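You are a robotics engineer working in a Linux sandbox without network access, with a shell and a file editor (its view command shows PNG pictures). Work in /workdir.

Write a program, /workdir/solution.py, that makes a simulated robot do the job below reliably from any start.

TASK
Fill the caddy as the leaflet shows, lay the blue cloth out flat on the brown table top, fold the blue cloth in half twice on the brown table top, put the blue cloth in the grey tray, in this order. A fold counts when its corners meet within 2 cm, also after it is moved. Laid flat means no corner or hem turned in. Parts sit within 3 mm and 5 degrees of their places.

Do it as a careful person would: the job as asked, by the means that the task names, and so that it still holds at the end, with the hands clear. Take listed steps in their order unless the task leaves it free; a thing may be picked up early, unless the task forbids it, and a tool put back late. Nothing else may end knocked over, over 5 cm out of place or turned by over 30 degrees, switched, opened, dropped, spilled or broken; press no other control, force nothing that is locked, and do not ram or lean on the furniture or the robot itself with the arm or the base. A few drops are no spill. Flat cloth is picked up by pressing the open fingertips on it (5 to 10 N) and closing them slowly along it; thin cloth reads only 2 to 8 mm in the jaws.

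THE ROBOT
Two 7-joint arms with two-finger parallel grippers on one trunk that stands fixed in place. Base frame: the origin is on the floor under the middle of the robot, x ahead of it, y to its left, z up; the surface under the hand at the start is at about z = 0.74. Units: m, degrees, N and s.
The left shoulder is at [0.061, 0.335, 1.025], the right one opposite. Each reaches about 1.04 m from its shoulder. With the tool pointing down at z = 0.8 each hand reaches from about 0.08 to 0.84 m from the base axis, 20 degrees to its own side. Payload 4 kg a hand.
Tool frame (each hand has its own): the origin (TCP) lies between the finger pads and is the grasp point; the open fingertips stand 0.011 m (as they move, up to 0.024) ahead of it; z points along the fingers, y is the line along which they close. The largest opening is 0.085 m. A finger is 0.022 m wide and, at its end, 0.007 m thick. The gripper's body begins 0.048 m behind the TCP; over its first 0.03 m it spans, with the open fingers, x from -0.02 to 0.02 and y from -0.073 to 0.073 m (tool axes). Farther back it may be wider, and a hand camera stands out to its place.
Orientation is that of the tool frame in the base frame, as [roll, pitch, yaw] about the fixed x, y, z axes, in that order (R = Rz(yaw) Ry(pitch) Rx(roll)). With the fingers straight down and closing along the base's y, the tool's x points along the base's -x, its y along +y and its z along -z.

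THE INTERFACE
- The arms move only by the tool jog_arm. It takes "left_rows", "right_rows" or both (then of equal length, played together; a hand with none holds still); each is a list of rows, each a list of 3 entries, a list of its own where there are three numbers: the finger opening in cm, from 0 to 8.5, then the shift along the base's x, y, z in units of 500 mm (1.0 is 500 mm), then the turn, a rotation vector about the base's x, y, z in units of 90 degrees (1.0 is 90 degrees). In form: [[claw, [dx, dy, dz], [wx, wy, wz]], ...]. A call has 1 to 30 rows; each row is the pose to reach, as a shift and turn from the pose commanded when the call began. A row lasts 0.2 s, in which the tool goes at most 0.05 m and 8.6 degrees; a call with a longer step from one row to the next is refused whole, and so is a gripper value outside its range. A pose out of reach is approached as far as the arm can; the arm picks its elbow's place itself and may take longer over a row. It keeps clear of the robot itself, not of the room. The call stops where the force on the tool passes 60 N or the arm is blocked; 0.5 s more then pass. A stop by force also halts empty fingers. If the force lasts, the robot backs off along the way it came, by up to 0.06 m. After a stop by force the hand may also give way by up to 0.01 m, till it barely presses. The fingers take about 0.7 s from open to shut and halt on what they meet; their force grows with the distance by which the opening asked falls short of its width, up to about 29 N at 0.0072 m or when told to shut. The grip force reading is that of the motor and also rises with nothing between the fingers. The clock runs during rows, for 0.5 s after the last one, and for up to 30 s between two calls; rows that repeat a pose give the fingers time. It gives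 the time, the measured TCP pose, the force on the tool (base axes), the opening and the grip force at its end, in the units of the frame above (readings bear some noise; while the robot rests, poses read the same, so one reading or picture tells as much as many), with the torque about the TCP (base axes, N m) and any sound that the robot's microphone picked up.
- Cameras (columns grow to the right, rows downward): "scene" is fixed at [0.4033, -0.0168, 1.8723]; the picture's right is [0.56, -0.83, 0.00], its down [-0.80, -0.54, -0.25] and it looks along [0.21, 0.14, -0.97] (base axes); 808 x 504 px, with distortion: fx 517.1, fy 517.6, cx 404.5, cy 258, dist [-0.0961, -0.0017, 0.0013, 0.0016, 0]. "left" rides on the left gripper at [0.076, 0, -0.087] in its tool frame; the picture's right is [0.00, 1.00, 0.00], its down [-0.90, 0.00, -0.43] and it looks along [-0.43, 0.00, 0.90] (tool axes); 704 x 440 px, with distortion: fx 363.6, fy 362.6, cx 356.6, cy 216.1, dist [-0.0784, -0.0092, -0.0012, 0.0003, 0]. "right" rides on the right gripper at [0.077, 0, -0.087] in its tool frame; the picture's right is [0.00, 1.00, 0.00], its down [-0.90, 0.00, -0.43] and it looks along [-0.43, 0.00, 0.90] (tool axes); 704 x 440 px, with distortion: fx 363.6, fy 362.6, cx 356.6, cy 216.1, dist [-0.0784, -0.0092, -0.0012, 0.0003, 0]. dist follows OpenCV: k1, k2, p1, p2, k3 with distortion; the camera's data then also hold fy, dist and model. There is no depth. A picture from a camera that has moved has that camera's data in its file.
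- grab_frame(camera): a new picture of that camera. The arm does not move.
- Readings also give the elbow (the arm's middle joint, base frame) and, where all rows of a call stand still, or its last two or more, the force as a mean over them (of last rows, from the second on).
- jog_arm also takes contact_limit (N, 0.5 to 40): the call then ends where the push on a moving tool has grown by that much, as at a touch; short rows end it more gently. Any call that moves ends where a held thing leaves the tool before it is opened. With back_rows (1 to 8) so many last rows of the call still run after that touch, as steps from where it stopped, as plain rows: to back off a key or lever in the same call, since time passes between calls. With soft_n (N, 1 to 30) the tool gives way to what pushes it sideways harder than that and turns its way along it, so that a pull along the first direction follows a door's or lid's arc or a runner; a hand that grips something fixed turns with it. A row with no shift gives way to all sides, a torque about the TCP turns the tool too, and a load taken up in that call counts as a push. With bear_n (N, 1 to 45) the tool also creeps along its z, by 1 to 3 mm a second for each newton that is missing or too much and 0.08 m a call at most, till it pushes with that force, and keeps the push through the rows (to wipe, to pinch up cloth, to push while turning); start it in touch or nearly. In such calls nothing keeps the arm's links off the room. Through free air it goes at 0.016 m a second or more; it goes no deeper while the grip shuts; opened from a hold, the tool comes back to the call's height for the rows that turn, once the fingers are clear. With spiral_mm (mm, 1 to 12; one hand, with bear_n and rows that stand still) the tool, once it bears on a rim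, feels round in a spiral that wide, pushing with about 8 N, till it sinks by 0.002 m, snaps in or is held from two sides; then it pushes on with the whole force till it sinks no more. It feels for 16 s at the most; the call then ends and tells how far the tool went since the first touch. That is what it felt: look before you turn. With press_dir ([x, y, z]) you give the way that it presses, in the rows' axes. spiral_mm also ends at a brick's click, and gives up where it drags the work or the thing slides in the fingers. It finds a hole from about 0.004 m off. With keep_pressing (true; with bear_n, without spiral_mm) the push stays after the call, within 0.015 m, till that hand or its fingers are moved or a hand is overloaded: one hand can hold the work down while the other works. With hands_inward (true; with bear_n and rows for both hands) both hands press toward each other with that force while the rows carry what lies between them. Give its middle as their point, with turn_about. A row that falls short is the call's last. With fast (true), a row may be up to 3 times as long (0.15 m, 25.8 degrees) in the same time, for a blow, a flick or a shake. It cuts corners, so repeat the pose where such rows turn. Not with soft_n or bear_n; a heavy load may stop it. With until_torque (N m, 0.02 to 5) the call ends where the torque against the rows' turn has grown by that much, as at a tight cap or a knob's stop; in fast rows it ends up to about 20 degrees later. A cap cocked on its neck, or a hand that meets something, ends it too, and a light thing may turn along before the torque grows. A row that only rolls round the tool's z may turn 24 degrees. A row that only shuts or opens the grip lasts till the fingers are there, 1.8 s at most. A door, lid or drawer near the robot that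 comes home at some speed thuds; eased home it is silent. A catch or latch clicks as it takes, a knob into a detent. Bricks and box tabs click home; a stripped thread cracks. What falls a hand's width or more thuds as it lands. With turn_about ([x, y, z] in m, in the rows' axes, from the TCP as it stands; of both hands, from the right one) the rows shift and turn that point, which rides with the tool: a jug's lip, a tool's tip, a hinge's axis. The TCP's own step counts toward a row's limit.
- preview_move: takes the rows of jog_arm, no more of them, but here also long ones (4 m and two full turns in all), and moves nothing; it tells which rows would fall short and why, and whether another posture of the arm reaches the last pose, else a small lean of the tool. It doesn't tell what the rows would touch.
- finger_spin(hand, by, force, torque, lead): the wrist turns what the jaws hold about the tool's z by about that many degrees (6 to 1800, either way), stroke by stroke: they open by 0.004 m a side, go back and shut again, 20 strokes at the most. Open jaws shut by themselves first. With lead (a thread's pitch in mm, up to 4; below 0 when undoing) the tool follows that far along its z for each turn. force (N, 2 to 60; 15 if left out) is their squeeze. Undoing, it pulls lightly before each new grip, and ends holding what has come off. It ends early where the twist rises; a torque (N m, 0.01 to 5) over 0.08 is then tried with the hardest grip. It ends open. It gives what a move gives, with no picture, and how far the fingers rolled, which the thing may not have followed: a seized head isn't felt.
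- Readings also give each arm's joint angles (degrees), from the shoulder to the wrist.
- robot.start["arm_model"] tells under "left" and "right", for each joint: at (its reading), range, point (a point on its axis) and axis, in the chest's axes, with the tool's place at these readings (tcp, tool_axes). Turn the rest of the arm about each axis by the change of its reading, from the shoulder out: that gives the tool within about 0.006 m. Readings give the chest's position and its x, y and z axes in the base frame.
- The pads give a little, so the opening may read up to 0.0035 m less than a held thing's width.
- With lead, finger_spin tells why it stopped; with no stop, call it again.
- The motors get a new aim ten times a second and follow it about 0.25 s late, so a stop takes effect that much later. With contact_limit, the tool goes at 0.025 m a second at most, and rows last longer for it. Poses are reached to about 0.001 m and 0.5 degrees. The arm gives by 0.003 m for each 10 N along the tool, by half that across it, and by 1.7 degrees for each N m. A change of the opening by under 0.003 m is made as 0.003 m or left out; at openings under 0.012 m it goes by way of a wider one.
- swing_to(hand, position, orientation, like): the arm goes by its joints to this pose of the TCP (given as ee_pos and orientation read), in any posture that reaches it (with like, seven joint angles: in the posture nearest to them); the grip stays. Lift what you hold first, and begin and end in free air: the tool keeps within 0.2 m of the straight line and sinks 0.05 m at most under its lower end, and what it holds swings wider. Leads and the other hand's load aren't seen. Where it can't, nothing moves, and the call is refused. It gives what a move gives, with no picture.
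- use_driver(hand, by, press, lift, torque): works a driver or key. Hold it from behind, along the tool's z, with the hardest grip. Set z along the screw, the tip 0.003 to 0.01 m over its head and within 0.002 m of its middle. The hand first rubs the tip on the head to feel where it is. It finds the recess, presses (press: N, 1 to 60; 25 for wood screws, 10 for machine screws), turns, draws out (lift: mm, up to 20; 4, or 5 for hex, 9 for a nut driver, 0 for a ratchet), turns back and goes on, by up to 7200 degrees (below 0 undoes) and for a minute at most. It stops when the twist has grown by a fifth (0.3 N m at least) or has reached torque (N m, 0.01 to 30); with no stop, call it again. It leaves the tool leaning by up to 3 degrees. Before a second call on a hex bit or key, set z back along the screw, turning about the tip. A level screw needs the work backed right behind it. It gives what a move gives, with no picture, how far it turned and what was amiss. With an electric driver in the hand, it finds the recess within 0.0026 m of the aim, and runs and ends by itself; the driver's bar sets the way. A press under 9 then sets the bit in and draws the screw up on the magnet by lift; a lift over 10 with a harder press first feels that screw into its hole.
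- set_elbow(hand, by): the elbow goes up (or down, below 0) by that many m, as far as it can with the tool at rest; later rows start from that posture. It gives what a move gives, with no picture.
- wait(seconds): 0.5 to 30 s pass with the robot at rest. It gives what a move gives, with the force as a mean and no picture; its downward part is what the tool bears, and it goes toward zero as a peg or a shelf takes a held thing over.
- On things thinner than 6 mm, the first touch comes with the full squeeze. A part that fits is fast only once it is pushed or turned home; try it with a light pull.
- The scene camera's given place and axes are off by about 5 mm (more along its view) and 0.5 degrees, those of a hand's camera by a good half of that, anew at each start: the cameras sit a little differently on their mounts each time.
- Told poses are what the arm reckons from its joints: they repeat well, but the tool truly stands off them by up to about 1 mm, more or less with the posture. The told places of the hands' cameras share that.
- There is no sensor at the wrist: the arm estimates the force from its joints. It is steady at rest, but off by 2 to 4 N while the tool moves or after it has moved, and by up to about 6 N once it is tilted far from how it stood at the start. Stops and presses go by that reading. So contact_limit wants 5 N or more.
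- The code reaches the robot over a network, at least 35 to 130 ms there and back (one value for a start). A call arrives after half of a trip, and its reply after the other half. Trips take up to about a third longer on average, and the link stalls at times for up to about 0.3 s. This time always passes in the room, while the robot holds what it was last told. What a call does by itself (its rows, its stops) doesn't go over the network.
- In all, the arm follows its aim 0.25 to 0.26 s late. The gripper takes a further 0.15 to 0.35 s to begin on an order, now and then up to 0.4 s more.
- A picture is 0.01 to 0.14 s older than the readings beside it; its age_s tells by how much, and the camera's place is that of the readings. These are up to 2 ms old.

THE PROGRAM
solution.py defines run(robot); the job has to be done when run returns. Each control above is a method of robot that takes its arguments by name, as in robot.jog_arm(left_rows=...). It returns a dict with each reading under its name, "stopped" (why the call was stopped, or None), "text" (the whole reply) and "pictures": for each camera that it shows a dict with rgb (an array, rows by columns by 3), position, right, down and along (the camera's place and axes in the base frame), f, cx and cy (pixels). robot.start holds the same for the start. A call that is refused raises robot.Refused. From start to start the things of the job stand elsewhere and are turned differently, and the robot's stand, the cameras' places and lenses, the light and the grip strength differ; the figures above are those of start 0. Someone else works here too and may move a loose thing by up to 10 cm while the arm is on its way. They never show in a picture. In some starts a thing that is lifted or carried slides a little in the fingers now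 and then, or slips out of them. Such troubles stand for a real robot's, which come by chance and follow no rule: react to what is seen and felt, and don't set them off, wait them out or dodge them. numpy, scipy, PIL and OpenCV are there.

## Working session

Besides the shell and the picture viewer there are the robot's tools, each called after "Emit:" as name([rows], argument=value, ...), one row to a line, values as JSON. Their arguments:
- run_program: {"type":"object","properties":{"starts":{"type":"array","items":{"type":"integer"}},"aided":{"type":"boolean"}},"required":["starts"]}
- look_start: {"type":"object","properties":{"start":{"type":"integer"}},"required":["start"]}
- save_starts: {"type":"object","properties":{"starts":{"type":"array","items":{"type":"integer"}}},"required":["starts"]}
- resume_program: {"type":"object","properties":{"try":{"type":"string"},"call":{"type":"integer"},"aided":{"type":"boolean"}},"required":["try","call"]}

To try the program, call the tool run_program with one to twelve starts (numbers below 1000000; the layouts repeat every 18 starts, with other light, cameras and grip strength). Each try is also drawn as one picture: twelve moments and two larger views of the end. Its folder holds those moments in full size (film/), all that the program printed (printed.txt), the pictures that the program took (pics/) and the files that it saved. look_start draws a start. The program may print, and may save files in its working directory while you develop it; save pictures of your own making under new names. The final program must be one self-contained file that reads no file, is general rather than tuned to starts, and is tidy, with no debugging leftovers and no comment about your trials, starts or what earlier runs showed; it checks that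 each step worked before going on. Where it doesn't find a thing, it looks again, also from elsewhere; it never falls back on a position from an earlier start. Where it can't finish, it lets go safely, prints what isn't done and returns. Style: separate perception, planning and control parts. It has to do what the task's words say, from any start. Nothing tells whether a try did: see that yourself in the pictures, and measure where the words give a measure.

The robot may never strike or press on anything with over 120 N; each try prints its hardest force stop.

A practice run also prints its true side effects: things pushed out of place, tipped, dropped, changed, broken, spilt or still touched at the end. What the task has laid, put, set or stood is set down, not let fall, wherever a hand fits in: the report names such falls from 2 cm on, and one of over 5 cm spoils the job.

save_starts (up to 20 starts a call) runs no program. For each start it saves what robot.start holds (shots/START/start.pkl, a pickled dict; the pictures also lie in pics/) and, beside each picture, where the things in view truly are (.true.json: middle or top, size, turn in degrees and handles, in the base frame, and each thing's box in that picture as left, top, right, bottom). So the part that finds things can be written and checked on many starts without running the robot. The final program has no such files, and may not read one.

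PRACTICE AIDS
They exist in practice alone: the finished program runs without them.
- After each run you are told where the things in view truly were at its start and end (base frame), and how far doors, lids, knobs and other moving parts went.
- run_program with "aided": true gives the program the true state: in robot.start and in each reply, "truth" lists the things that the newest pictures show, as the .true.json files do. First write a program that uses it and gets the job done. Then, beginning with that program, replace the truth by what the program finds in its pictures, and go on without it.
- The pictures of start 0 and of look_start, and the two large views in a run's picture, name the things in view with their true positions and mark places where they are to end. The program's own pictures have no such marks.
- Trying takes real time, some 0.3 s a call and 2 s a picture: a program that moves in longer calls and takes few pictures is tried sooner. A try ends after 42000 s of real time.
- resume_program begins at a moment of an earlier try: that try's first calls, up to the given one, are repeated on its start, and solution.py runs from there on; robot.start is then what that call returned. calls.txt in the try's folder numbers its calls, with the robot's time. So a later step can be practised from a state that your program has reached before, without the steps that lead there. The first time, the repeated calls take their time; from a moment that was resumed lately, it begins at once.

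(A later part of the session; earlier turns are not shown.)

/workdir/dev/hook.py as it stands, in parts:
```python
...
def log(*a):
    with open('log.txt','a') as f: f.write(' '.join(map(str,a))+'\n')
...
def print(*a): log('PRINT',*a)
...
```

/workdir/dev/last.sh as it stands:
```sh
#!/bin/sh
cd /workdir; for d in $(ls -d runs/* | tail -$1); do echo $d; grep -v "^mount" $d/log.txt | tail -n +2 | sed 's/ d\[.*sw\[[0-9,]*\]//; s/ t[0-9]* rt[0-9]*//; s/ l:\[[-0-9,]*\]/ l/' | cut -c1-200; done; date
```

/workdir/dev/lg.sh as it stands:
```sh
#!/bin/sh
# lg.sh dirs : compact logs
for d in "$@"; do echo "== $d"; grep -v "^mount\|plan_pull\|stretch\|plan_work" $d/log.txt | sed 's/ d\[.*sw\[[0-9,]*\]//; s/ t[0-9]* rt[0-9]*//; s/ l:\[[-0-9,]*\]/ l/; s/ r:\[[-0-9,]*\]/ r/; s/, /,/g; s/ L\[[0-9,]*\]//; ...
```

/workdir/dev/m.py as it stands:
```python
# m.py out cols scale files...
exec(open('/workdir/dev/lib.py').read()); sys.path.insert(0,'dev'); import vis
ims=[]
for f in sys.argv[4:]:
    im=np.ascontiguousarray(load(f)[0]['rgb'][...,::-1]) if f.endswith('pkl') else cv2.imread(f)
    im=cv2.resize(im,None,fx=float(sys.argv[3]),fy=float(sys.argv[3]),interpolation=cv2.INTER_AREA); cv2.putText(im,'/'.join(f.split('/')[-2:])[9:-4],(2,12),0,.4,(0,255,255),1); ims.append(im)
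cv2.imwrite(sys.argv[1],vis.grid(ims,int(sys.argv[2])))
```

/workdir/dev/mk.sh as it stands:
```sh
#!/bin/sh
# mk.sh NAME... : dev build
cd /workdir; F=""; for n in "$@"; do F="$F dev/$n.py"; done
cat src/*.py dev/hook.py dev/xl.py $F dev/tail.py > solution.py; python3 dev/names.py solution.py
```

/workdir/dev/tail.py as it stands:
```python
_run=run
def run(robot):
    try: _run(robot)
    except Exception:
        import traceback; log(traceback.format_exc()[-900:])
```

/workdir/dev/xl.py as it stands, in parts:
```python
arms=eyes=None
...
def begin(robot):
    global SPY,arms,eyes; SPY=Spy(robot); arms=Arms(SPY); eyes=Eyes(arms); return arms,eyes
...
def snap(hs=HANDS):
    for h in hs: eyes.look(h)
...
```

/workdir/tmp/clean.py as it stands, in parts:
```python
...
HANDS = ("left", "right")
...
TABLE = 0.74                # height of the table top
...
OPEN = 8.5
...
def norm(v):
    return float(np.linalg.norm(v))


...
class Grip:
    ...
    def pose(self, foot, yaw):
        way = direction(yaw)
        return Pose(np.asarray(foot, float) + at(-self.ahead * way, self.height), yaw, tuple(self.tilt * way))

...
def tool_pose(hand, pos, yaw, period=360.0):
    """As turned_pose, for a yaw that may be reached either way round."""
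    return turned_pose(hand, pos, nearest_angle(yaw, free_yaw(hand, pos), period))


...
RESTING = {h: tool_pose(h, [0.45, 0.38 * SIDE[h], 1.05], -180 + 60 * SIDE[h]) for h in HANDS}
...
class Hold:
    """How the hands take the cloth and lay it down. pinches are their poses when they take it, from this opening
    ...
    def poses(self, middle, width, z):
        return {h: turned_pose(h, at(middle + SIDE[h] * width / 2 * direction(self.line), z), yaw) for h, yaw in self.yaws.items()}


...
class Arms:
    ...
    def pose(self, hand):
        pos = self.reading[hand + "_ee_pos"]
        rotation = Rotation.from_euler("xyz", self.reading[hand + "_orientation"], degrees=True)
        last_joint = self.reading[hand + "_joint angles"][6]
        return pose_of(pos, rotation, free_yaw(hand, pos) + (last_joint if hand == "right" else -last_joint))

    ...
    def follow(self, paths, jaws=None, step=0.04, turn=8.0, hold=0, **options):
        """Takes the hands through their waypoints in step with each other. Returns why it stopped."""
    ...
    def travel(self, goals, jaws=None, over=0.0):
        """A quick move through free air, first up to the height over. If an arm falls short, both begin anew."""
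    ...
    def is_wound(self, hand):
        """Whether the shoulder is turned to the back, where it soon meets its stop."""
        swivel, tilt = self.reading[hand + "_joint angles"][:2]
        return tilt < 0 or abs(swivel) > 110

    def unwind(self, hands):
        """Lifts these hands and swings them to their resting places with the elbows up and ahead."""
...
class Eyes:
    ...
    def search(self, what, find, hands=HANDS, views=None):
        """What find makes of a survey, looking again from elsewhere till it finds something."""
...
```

```bash
cd /workdir && sh dev/last.sh 1; d=$(ls -d runs/* | tail -1); python3 dev/m.py tmp/a.png 3 0.7 $d/p*r_swing.pkl $d/p*_look.pkl
```

```text
runs/050_start80
  take #7  lo2.5 01:4 23:7
  swing 3  [[144, -148], [143, -148], [-148, -142], [-143, -138]] [1, 5, 1, 1]
  swing 6  [[120, -175], [108, -172], [-148, -142], [-143, -138]] [16, 7, 1, 1]
  swing 9  [[-18, -212], [-25, -208], [-148, -142], [-143, -138]] [6, 1, 1, 1]
  swing 12  [[-139, -154], [-136, -155], [-153, -137], [-146, -134]] [6, 1, 1, 1]
RESULT 0.03 01:6 02:23 03:22 12:25 13:23 23:8
  swing 6  [[-117, -174], [-126, -155], [-153, -137], [-146, -134]] [9, 17, 1, 1]
  swing 12  [[142, -155], [140, -157], [-153, -136], [-147, -133]] [1, 2, 1, 1]
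  swing 3  [[142, -154], [140, -155], [-153, -137], [-147, -133]] [1, 1, 1, 1]
  swing 6  [[100, -185], [91, -181], [-153, -137], [-147, -133]] [4, 1, 1, 1]
  swing 9  [[-39, -201], [-43, -195], [-153, -136], [-147, -133]] [4, 1, 1, 1]
  swing 12  [[-142, -154], [-136, -153], [-154, -136], [-147, -133]] [4, 1, 1, 1]
RESULT 0.06 01:7 02:22 03:22 12:25 13:23 23:8
LOOK sh 0.28 L[135,165,133,150] 01:5 02:25 03:24 12:25 13:23 23:8 #35 [[377,-116,4],[380,-114,1],[361,-97,1],[368,-94,1]] 0.28
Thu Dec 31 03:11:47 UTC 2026
```

View /workdir/tmp/a.png

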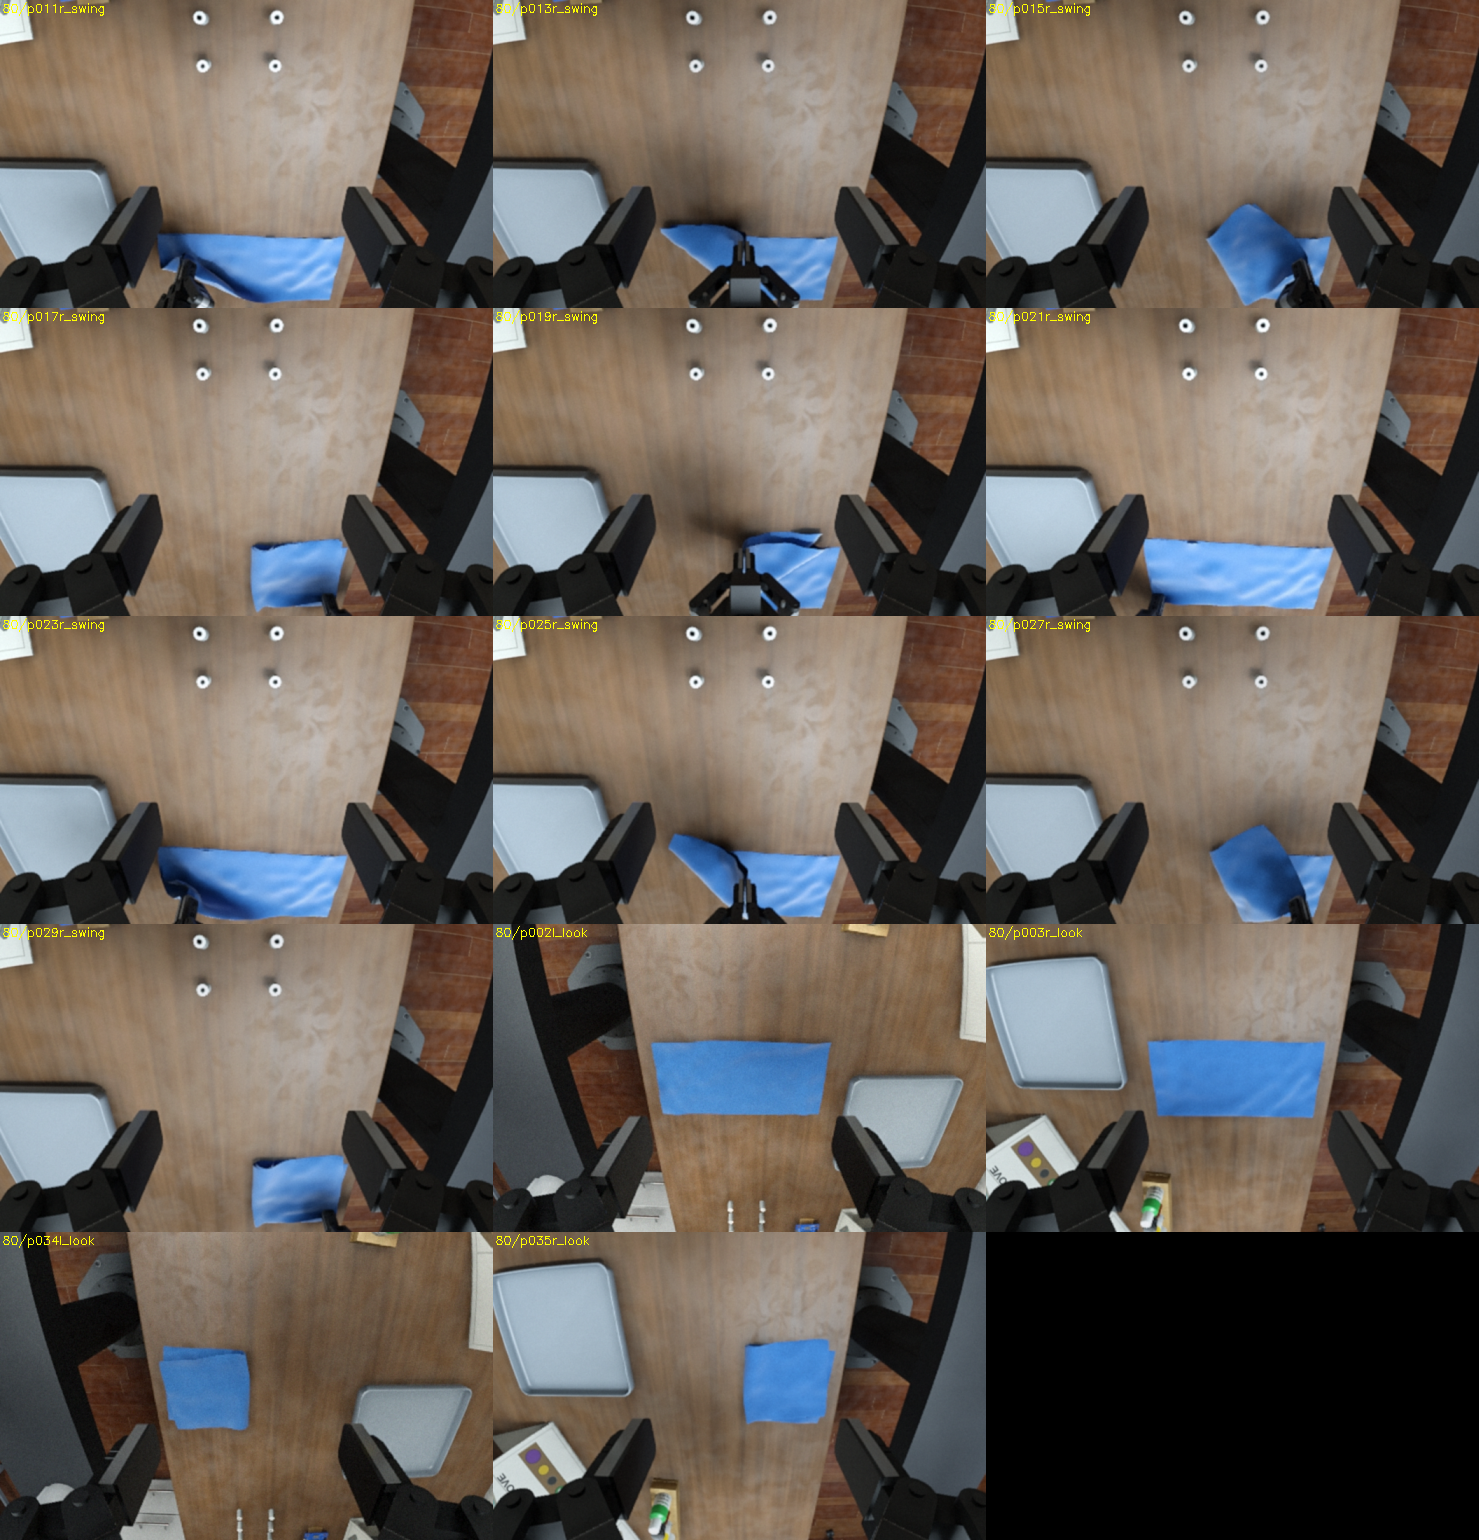

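```bash
cd /workdir
cat dev/passes.py; W=135 sh dev/lg.sh runs/049_start94 | head -48
```

```text
# montage of the cloth looks of runs: passes.py out half res run_dirs...
exec(open('/workdir/dev/lib.py').read()); sys.path.insert(0,'dev'); import vis,re
def looks(d):
    fs=sorted(glob.glob(d+'/p*_look.pkl')); out=[]
    for a,b in zip(fs,fs[1:]):
        na,nb=(int(os.path.basename(f)[1:4]) for f in(a,b))
        if nb==na+1 and os.path.basename(a)[4]=='l' and os.path.basename(b)[4]=='r': out.append((a,b))
    return out
def cell(a,b,half=0.2,res=0.002,which=0):
    (va,_,_),(vb,T,_)=vw(a),vw(b); V=[va,vb]; t=T['blue cloth']; c0=np.array(t['centre'][:2]); d=os.path.dirname(a)
    g=Grid(c0-half,c0+half,res); im=np.ascontiguousarray(V[which].sample(V[which].rgb,g.level(0.745))[::-1,::-1,::-1].astype(np.uint8))
    px=lambda q:(int((c0[1]+half-q[1])/res),int((c0[0]+half-q[0])/res))
    nxt=[f for f in sorted(glob.glob(d+'/p*.pkl')) if f>b][:2]
    for f in nxt:
        if 'snap' in f and int(f.split('/p')[-1][:3])<int(b.split('/p')[-1][:3])+11:
            h='left' if f.split('/p')[-1][3]=='l' else 'right'; cv2.circle(im,px(load(f)[2][h+'_ee_pos']),4,(0,255,255) if h=='left' else (0,255,0),1)
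    for k,q in enumerate(t['own_corners']): cv2.putText(im,str(k),tuple(np.add(px(q),(-3,4))),0,0.38,(0,0,255),1)
    cv2.putText(im,f"{d.split('start')[-1]}#{os.path.basename(a)[1:4]} {t['lies_open']}",(2,10),0,0.38,(0,255,255),1)
    return im
if __name__=='__main__':
    half,res=float(sys.argv[2]),float(sys.argv[3])
    rows=[[cell(a,b,half,res) for a,b in looks(d)[:int(os.environ.get('N',9))]] for d in sys.argv[4:]]; n=max(map(len,rows)); Z=np.zeros((10,10,3),np.uint8)
    cv2.imwrite(sys.argv[1],vis.grid([c for r in rows for c in r+[Z]*(n-len(r))],n))
== runs/049_start94
LOOK sh 0.29 01:80 #96 [[445,133,7],[479,61,1],[615,13,1],[612,153,16]] 0.3
  take #101  l:c0[21,0,22]o2.2y-355 r:c2[-5,37,13]o2.2y-110 01:66
  lay #107  l:c0[20,0,22]o2.2y-356 r:c2[-29,37,22]o2.2y-135 
LOOK sh 0.50  #116 [[463,114,1],[676,-61,9],[476,-262,7],[589,-52,3]] 0.53
  take #120  l:c1[-7,-24,23]o1.9y-225 r:c2[2,18,34]o1.9y-226 13:59
  lay #126  l:c1[-32,10,27]o1.9y-180 r:c2[-27,-2,17]o1.9y-180 
LOOK sh 0.71  #134 [[378,123,1],[614,105,1],[614,-133,2],[432,-38,1]] 0.72
  take #139  l:c1[24,9,32]o8.9y-333 r:c0[-15,14,33]o2.2y-261 
  lay #145  l:c1[20,1,29]o8.5y-225 r:c0[-14,14,27]o2.2y-180 
LOOK sh 0.87 D408,323 S[261,216,280,292] #153 [[378,-166,1],[395,94,1],[593,181,1],[660,-91,3]] 0.87
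  take #157  l:c2[10,-25,32]o2.2y-167 r:c3[12,11,31]o2.2y-170 
  lay #163  l:c2[-1,0,27]o2.2y-180 r:c3[10,13,27]o2.2y-180 
LOOK sh 0.94 D393,335 S[248,233,264,291] #171 [[372,-148,1],[422,95,1],[653,127,1],[663,-137,1]] 0.93
  take #176  l:c0[15,10,31]o1.9y-265 r:c3[-15,13,32]o1.9y-91 
  lay #182  l:c0[13,11,29]o1.9y-360 r:c3[-16,14,27]o1.9y-180 
LOOK sh 0.97 D412,341 S[250,243,290,293] #191 [[377,147,2],[620,89,1],[663,-150,1],[373,-146,3]] 0.96
  take #196  l:c3[13,12,32]o2.2y-269 r:c2[-10,12,32]o1.9y-92 
  lay #202  l:c3[12,15,27]o2.2y-360 r:c2[-1,1,27]o2.2y-180 
LOOK sh 0.89 D373,344 S[255,218,257,290] #211 [[666,140,1],[618,-110,1],[400,-122,1],[376,134,1]] 0.89
  take #216  l:c0[-10,-12,31]o1.9y-266 r:c3[-12,13,33]o1.9y-268 
  lay #222  l:c0[-12,-13,27]o1.9y-180 r:c3[-10,14,27]o1.9y-180 
LOOK sh 0.97 D411,348 S[253,250,286,292] #230 [[381,144,1],[629,96,1],[667,-151,1],[381,-148,2]] 0.97
  take #235  l:c3[16,13,33]o1.9y-273 r:c2[-13,38,32]o1.9y-94 
  lay #241  l:c3[15,15,28]o1.9y-360 r:c2[0,-16,28]o1.9y-180 
LOOK sh 0.90 D347,330 S[245,220,207,290] #250 [[665,141,1],[609,-98,3],[391,-72,2],[375,134,1]] 0.9
  take #255  l:c0[-8,-11,32]o1.9y-267 r:c3[-10,12,33]o2.2y-269 
  lay #261  l:c0[-11,-13,27]o1.9y-180 r:c3[-8,14,26]o2.2y-180 
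LOOK sh 0.96 D414,334 S[252,242,286,288] #269 [[383,145,1],[628,84,1],[669,-155,1],[383,-143,2]] 0.94
  take #274  l:c3[15,12,33]o2.2y-273 r:c2[-17,10,32]o2.2y-87 
  lay #280  l:c3[14,14,28]o2.2y-360 r:c2[-19,13,27]o2.2y-180 
LOOK sh 0.96 D417,327 S[246,244,288,288] #289 [[665,154,1],[610,-86,3],[373,-144,1],[377,144,1]] 0.95
  take #294  l:c0[-9,-11,32]o1.9y-267 r:c3[-39,0,4]o1.9y-222 
  lay #300  l:c0[-11,-13,27]o2.2y-180 r:c3[-21,-21,29]o1.9y-135 
LOOK sh 0.94 D417,329 S[259,255,281,268] #308 [[381,150,1],[626,67,1],[625,-188,1],[353,-117,1]] 0.94
  take #313  l:c3[8,12,31]o3.7y-294 r:c2[-16,10,33]o1.9y-97 
  lay #319  l:c3[5,13,27]o1.9y-360 r:c2[-18,13,27]o1.9y-180 
LOOK sh 0.95 D420,315 S[246,247,290,270] #328 [[650,167,1],[610,-76,2],[374,-149,1],[381,141,1]] 0.94
  take #333  l:c0[-10,-14,32]o2.2y-263 r:c3[-4,28,26]o1.9y-256 
  lay #339  l:c0[-11,-14,27]o2.2y-180 r:c3[1,23,18]o1.9y-135 
PRINT cloth: the cloth does not come to lie flat; spreading it anew
LOOK sh 0.92 D415,321 S[256,258,255,280] #355 [[380,148,1],[628,83,1],[641,-175,1],[390,-132,1]] 0.93
  take #360  l:c0[15,10,35]o1.9y-361 r:c3[-24,-15,30]o1.5y-118 
PRINT cloth: it slipped out of the fingers; looking again
  STOP 366 stopped in row 6 (right hand): the held thing left the tool; the commanded pose is now the measured one
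LOOK sh 0.28 13:50 #374 [[501,93,5],[503,-62,1],[687,-32,1],[510,-112,1]] 0.29
  take #378  l:c0[-30,-4,-8]o3.7y-223 r:c2[24,-1,15]o1.9y-164 13:48
  lay #385  l:c0[-32,-8,-7]o3.3y-315 r:c2[24,0,17]o2.2y-225 13:11
```

```bash
cd /workdir && N=8 python3 dev/passes.py tmp/a.png 0.2 0.0018 runs/049_start94 runs/049_start97 runs/049_start100 runs/049_start101 runs/049_start96 2>&1 | tail -3
```

```text
(no output)
```

View /workdir/tmp/a.png

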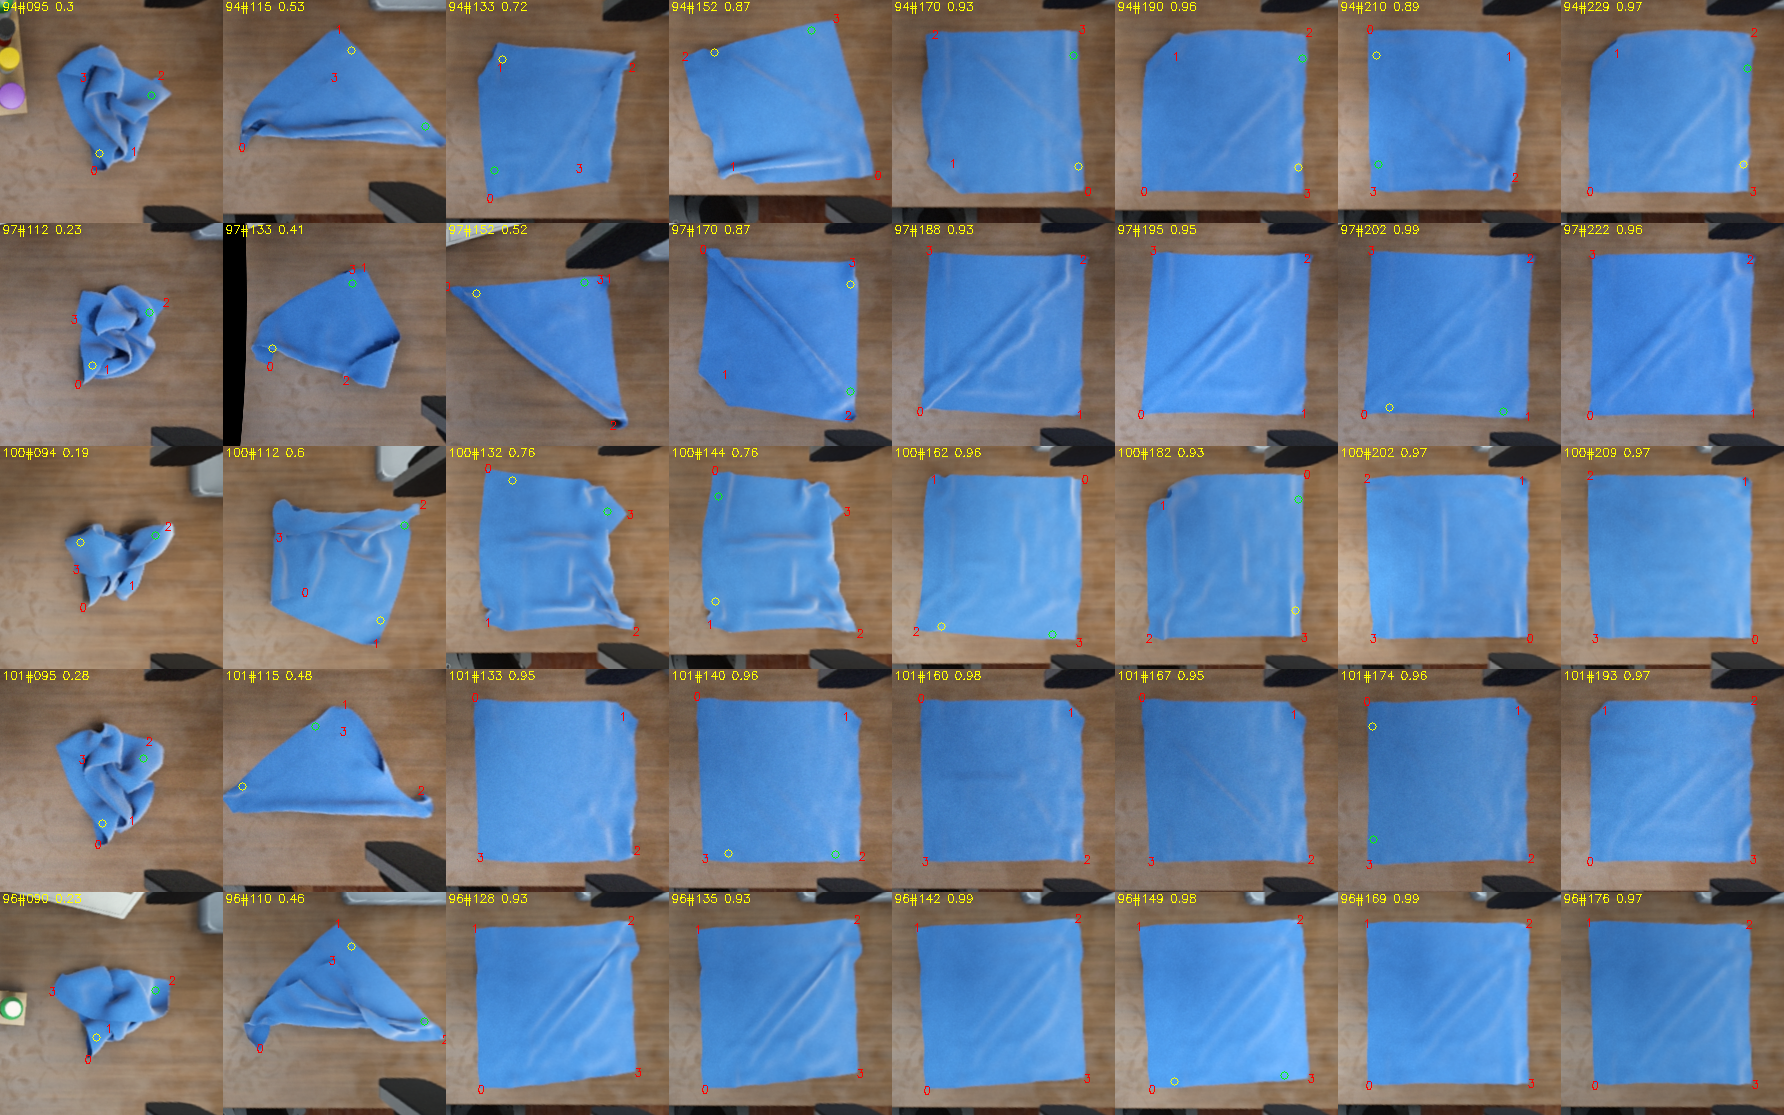

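```bash
cd /workdir && cat > dev/t40.py <<'E'
# corner defects in nearly open states: inward offset and height, per pass
import sys,re,glob,numpy as np,json
from collections import Counter
tot=Counter()
for d in sorted(glob.glob('runs/037_*')+glob.glob('runs/040_*')+glob.glob('runs/049_*')):
    seq=[]; fresh=False; way=''
    for l in open(d+'/log.txt'):
        if 'anew' in l or 'CENTRED' in l: break
        if l.startswith('  lay'): fresh=True
        m=re.search(r'LOOK.*(\[\[.*\]\]) ([\d.]+)',l)
        if m and fresh:
            fresh=False; C=np.array(json.loads(m.group(1)),float); op=float(m.group(2))
            if op<.8: seq.append(f'{op:.1f}'); continue
            S=[np.linalg.norm(C[k,:2]-C[k-3,:2]) for k in range(4)]; s=''
            for k in range(4):
                a,b=292-S[k],292-S[k-1]
                if min(a,b)>9: t='U' if C[k,2]<=2 else 'T'; s+=f'c{k}{t}{(a+b)/2:.0f}z{C[k,2]:.0f}{"F" if C[k,0]>C[:,0].mean() else "N"} '; tot[t]+=1
                elif C[k,2]>=10: s+=f'c{k}^{C[k,2]:.0f} '; tot['curl']+=1
            if not s and min(S)<275: s=f'short{292-min(S):.0f}'
            seq.append(s.strip() or 'ok')
    print(d[5:],' | '.join(seq[:11]))
print(tot)
E
python3 dev/t40.py
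```

```text
037_start66 0.4 | 0.8 | c3U45z2F | ok | 0.5 | 0.3 | 0.3
037_start67 c0U42z1N c1^16 | c0T17z6N c1T17z20F | short26 | c0T15z7N c1^17 | c1^14 | 0.5 | 0.3 | 0.3
037_start68 0.6 | 0.7 | c1U27z1N | c3U12z1F | 0.5 | 0.2 | 0.3
037_start69 
037_start70 0.4 | 0.5 | 0.5 | 0.4 | 0.8 | c3U40z1N | c3U43z1F | ok | 0.5 | 0.3
037_start71 0.6 | 0.8 | 0.8 | 0.5 | 0.8 | c0T36z8F c1U54z1N
037_start72 0.7 | short27 | 0.5 | 0.3 | 0.3
037_start73 0.4 | 0.7 | ok | 0.5 | 0.3 | 0.2
037_start74 0.5 | 0.7 | ok | 0.5 | 0.3 | 0.3
037_start75 0.7 | c1^11 c2T14z11N | 0.5 | 0.3 | 0.3
037_start76 0.4 | 0.4 | c0U48z1F | ok | 0.5 | 0.3 | 0.4
037_start77 0.4 | 0.4 | 0.5 | 0.5 | c0^11 c1^11 c2T53z18F c3U78z1F | c0U55z1N c1T21z5N c2T53z18F c3U87z1F
040_start78 0.5 | short56 | c0U35z1N | 0.5 | 0.2 | 0.2 | 0.2 | 0.3 | 0.2
040_start79 0.3 | 0.8 | c1^11 c2U19z1N | 0.5 | 0.2 | 0.3 | 0.3
040_start80 0.5 | ok | 0.5 | 0.3 | 0.3
040_start81 0.4 | 0.5 | 0.4 | 0.7 | c2U23z1N c3U23z1N | ok | 0.5 | 0.2 | 0.2 | 0.2 | 0.2
040_start82 0.6 | c0U54z1N c1U19z2N | short20 | c1^14 | 0.5 | 0.3 | 0.4
040_start83 0.6 | 0.7 | 0.5 | c0T62z9F c1U75z1F c2T32z4N c3U19z1N | c0T63z6F c1U75z2N | c1U63z1F | c0T63z13F c1U67z1N | short80 | c1U75z1N | short27 | 0.5
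040_start84 0.5 | 0.7 | c2^10 c3U21z1F | c2^11 c3U18z1F | 0.5 | 0.2 | 0.3 | 0.4
040_start85 c0T15z6N c1T19z16F c2T46z3F c3U43z1N | c0T13z5N c1T14z7N c2^11 | c1T11z7N | c1T16z8N | c1T12z8N | c1T16z8N | c1T11z8N | c1T19z8N | c1T12z8N | c1T10z7N | 0.5
040_start86 0.7 | 0.7 | 0.7 | 0.7 | ok | c1T36z37F | ok | 0.5 | 0.2 | 0.2 | 0.2
040_start87 0.4 | 0.7 | c0T13z15F c1U11z1N c2U15z1N c3T16z12F | 0.5 | 0.3 | 0.3
040_start88 0.6 | 0.6 | ok | 0.5 | 0.3 | 0.3
040_start89 0.5 | 0.8 | ok | 0.5 | 0.2 | 0.2 | 0.2
049_start100 0.6 | 0.8 | c1T18z17F | c1U39z1F c2U32z1N | c1^16 | 0.5
049_start101 0.5 | c1U36z1F c2T29z5N | c1U24z1F | c1U21z1F | c1U20z1F | ok | 0.5
049_start90 0.7 | ok | 0.5
049_start91 0.5 | 0.7 | ok | 0.5
049_start92 0.5 | 0.7 | ok | 0.5
049_start93 c1^11 | ok | 0.5
049_start94 0.5 | 0.7 | c1U54z1N c2U44z1F | c1U51z1N c2U43z1F | c1U46z1F | c1U56z1F c2U54z1N | c1U41z1F | c1T59z3F c2U79z2N | c1U45z1F | c1T47z3F | c0U28z1N c1U35z1F c2U24z1F c3U17z1N
049_start95 0.4 | 0.6 | ok | 0.5
049_start96 0.5 | c2U15z1F | ok | 0.5
049_start97 0.4 | 0.5 | c0T43z12F c1U60z1N c2T37z20N c3U19z1F | c0^10 c2T15z17F | c2^18 | 0.5
049_start98 0.5 | c0^16 c3U29z1N | c0^13 | 0.5
049_start99 0.4 | 0.7 | c0^13 | 0.5
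Counter({'U': 54, 'T': 35, 'curl': 18})
```

```bash
cd /workdir
cat > dev/k4.py <<'E'
def run(robot):
    begin(robot); arms.unwind([h for h in HANDS if arms.is_wound(h)]); e=.245
    for c,yaws in ((-.2,(-180,-180)),(-.05,(-360,-180)),(-.15,(-360,-360)),(.04,(-270,-90)),(-.19,(-270,-90))):
        hold=Hold({},dict(zip(HANDS,yaws)),90.,0.); Y=np.array([0,c])
        arms.travel(hold.poses(np.array([.485,c]),.266,1.056),0.,over=1.0)
        for x,z in ((e-.04,1.056),(e-.04,.91),(e+.1,.9)):
            P=hold.poses(np.array([x,c]),.266,z); why=arms.follow({h:[P[h]] for h in HANDS},step=.03)
            log(c,yaws,x,z,why,*[f"|{h[0]} lean{np.round(P[h].lean).astype(int).tolist()} y{P[h].yaw:.0f} err{norm(arms.pose(h).pos-P[h].pos)*1e3:.0f} J{np.round(SPY.last[h+'_joint angles']).astype(int).tolist()}".replace(', ',',') for h in HANDS],f"t{SPY.last['t']:.0f}")
            if z==.91 and c in(-.05,.04): snap()
    arms.travel({'left':RESTING['left'],'right':tool_pose('right',[.33,0.,1.0],-180)},OPEN,over=1.0); snap(['right'])
E
sh dev/mk.sh k4
```

```text
(no output)
```

Emit:
run_program(starts=[91], aided=true)

```text
start 91: the program ran to its end; ended at 62 s after 29 calls; force stops 0; side effects: none; picture: runs/051_start91/film.png
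truly, at the start (base frame, m): cleaning caddy middle [0.453, 0.263, 0.755], turned 150.0 degrees; screen cleaner middle [0.43, 0.419, 0.791], turned 141.0 degrees; dusting brush middle [0.617, 0.515, 0.783], turned -163.0 degrees; swab tube middle [0.35, 0.451, 0.782], turned 77.0 degrees; putty tub middle [0.691, 0.357, 0.769], turned 91.0 degrees; blue cloth middle [0.502, 0.073, 0.756], its own corners [[0.389, 0.128, 0.742], [0.446, 0.062, 0.741], [0.552, -0.018, 0.747], [0.547, 0.117, 0.755]], 30% lying open; brown table top top [0.64, -0.18, 0.74], turned -90.0 degrees; cloth tray top [0.484, -0.122, 0.744], turned -94.0 degrees; grey tray middle [0.484, -0.122, 0.752], turned -94.0 degrees; teal patch lead middle [0.608, 0.653, 0.743]; teal plug middle [0.718, 0.633, 0.746], turned -90.0 degrees; teal plug middle [0.718, 0.673, 0.746], turned -90.0 degrees; black usb lead middle [0.622, 0.741, 0.743]
truly, at the end (base frame, m): cleaning caddy middle [0.453, 0.263, 0.755], turned 150.0 degrees; screen cleaner middle [0.43, 0.419, 0.791], turned 141.0 degrees; dusting brush middle [0.617, 0.515, 0.783], turned -163.0 degrees; swab tube middle [0.35, 0.451, 0.782], turned 77.0 degrees; putty tub middle [0.691, 0.357, 0.769], turned 91.0 degrees; blue cloth middle [0.502, 0.073, 0.756], its own corners [[0.389, 0.128, 0.742], [0.446, 0.062, 0.741], [0.552, -0.018, 0.747], [0.547, 0.117, 0.755]], 30% lying open; brown table top top [0.64, -0.18, 0.74], turned -90.0 degrees; cloth tray top [0.484, -0.122, 0.744], turned -94.0 degrees; grey tray middle [0.484, -0.122, 0.752], turned -94.0 degrees; teal patch lead middle [0.608, 0.653, 0.743]; white spacer middle [0.39, -0.36, 0.751], turned -90.0 degrees
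```

```bash
cd /workdir && d=$(ls -d runs/* | tail -1); cat $d/log.txt; python3 dev/m.py tmp/a.png 3 0.8 $d/p*.pkl start0/pics/000_scene.png
```

```text
-0.2 (-180, -180) 0.205 1.056 None |l lean[0,0] y-180 err1 J[60,16,-14,86,4,78,-74] |r lean[-24,0] y-180 err1 J[26,-5,25,114,2,94,-2] t8
-0.2 (-180, -180) 0.205 0.91 None |l lean[0,0] y-180 err1 J[61,25,-13,102,7,54,-76] |r lean[-5,0] y-180 err1 J[28,-8,26,142,4,50,-5] t9
-0.2 (-180, -180) 0.345 0.9 None |l lean[0,0] y-180 err1 J[47,33,-11,90,6,58,-60] |r lean[-5,0] y-180 err1 J[23,14,29,124,-8,50,11] t11
-0.05 (-360, -180) 0.205 1.056 None |l lean[-10,17] y-360 err10 J[9,37,-86,92,25,102,83] |r lean[-17,-17] y-180 err1 J[-13,17,-74,103,10,96,-64] t22
-0.05 (-360, -180) 0.205 0.91 None |l lean[-2,4] y-360 err0 J[4,39,-84,120,40,66,72] |r lean[-12,-13] y-180 err1 J[-5,26,-66,124,20,65,-74] t24
-0.05 (-360, -180) 0.345 0.9 None |l lean[0,0] y-360 err1 J[-7,47,-80,110,50,69,88] |r lean[0,0] y-180 err1 J[-20,27,-63,120,31,52,-61] t26
-0.15 (-360, -360) 0.205 1.056 None |l lean[-1,3] y-360 err1 J[16,34,-85,90,32,89,78] |r lean[-23,-8] y-308 err1 J[45,-4,25,113,1,94,-148] t32
-0.15 (-360, -360) 0.205 0.91 None |l lean[0,0] y-360 err0 J[20,42,-75,110,44,66,68] |r lean[-3,-1] y-308 err1 J[47,-9,25,143,5,48,-153] t34
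-0.15 (-360, -360) 0.345 0.9 None |l lean[0,0] y-360 err1 J[11,49,-72,97,50,72,86] |r lean[-4,-1] y-318 err1 J[37,13,33,125,-9,48,-135] t36
0.04 (-270, -90) 0.205 1.056 None |l lean[-16,18] y-270 err1 J[-13,28,-88,102,16,98,10] |r lean[-11,-18] y-90 err1 J[9,30,-78,94,20,99,0] t45
0.04 (-270, -90) 0.205 0.91 None |l lean[-11,13] y-270 err2 J[-7,35,-78,123,28,69,2] |r lean[-4,-6] y-90 err0 J[5,32,-76,120,32,63,-8] t48
0.04 (-270, -90) 0.345 0.9 None |l lean[0,0] y-270 err1 J[-24,38,-78,120,44,60,13] |r lean[0,0] y-90 err1 J[-7,39,-72,112,43,62,6] t50
-0.19 (-270, -90) 0.205 1.056 None |l lean[0,0] y-270 err0 J[27,27,-65,86,24,83,-3] |r lean[-24,-2] y-90 err1 J[-70,33,-110,112,15,99,42] t55
-0.19 (-270, -90) 0.205 0.91 None |l lean[0,0] y-270 err1 J[31,36,-59,104,35,61,-12] |r lean[-5,0] y-90 err1 J[-76,34,-110,140,33,62,32] t56
-0.19 (-270, -90) 0.345 0.9 None |l lean[0,0] y-270 err1 J[21,44,-56,91,38,66,4] |r lean[-5,0] y-90 err1 J[-53,41,-83,122,42,66,38] t58
```

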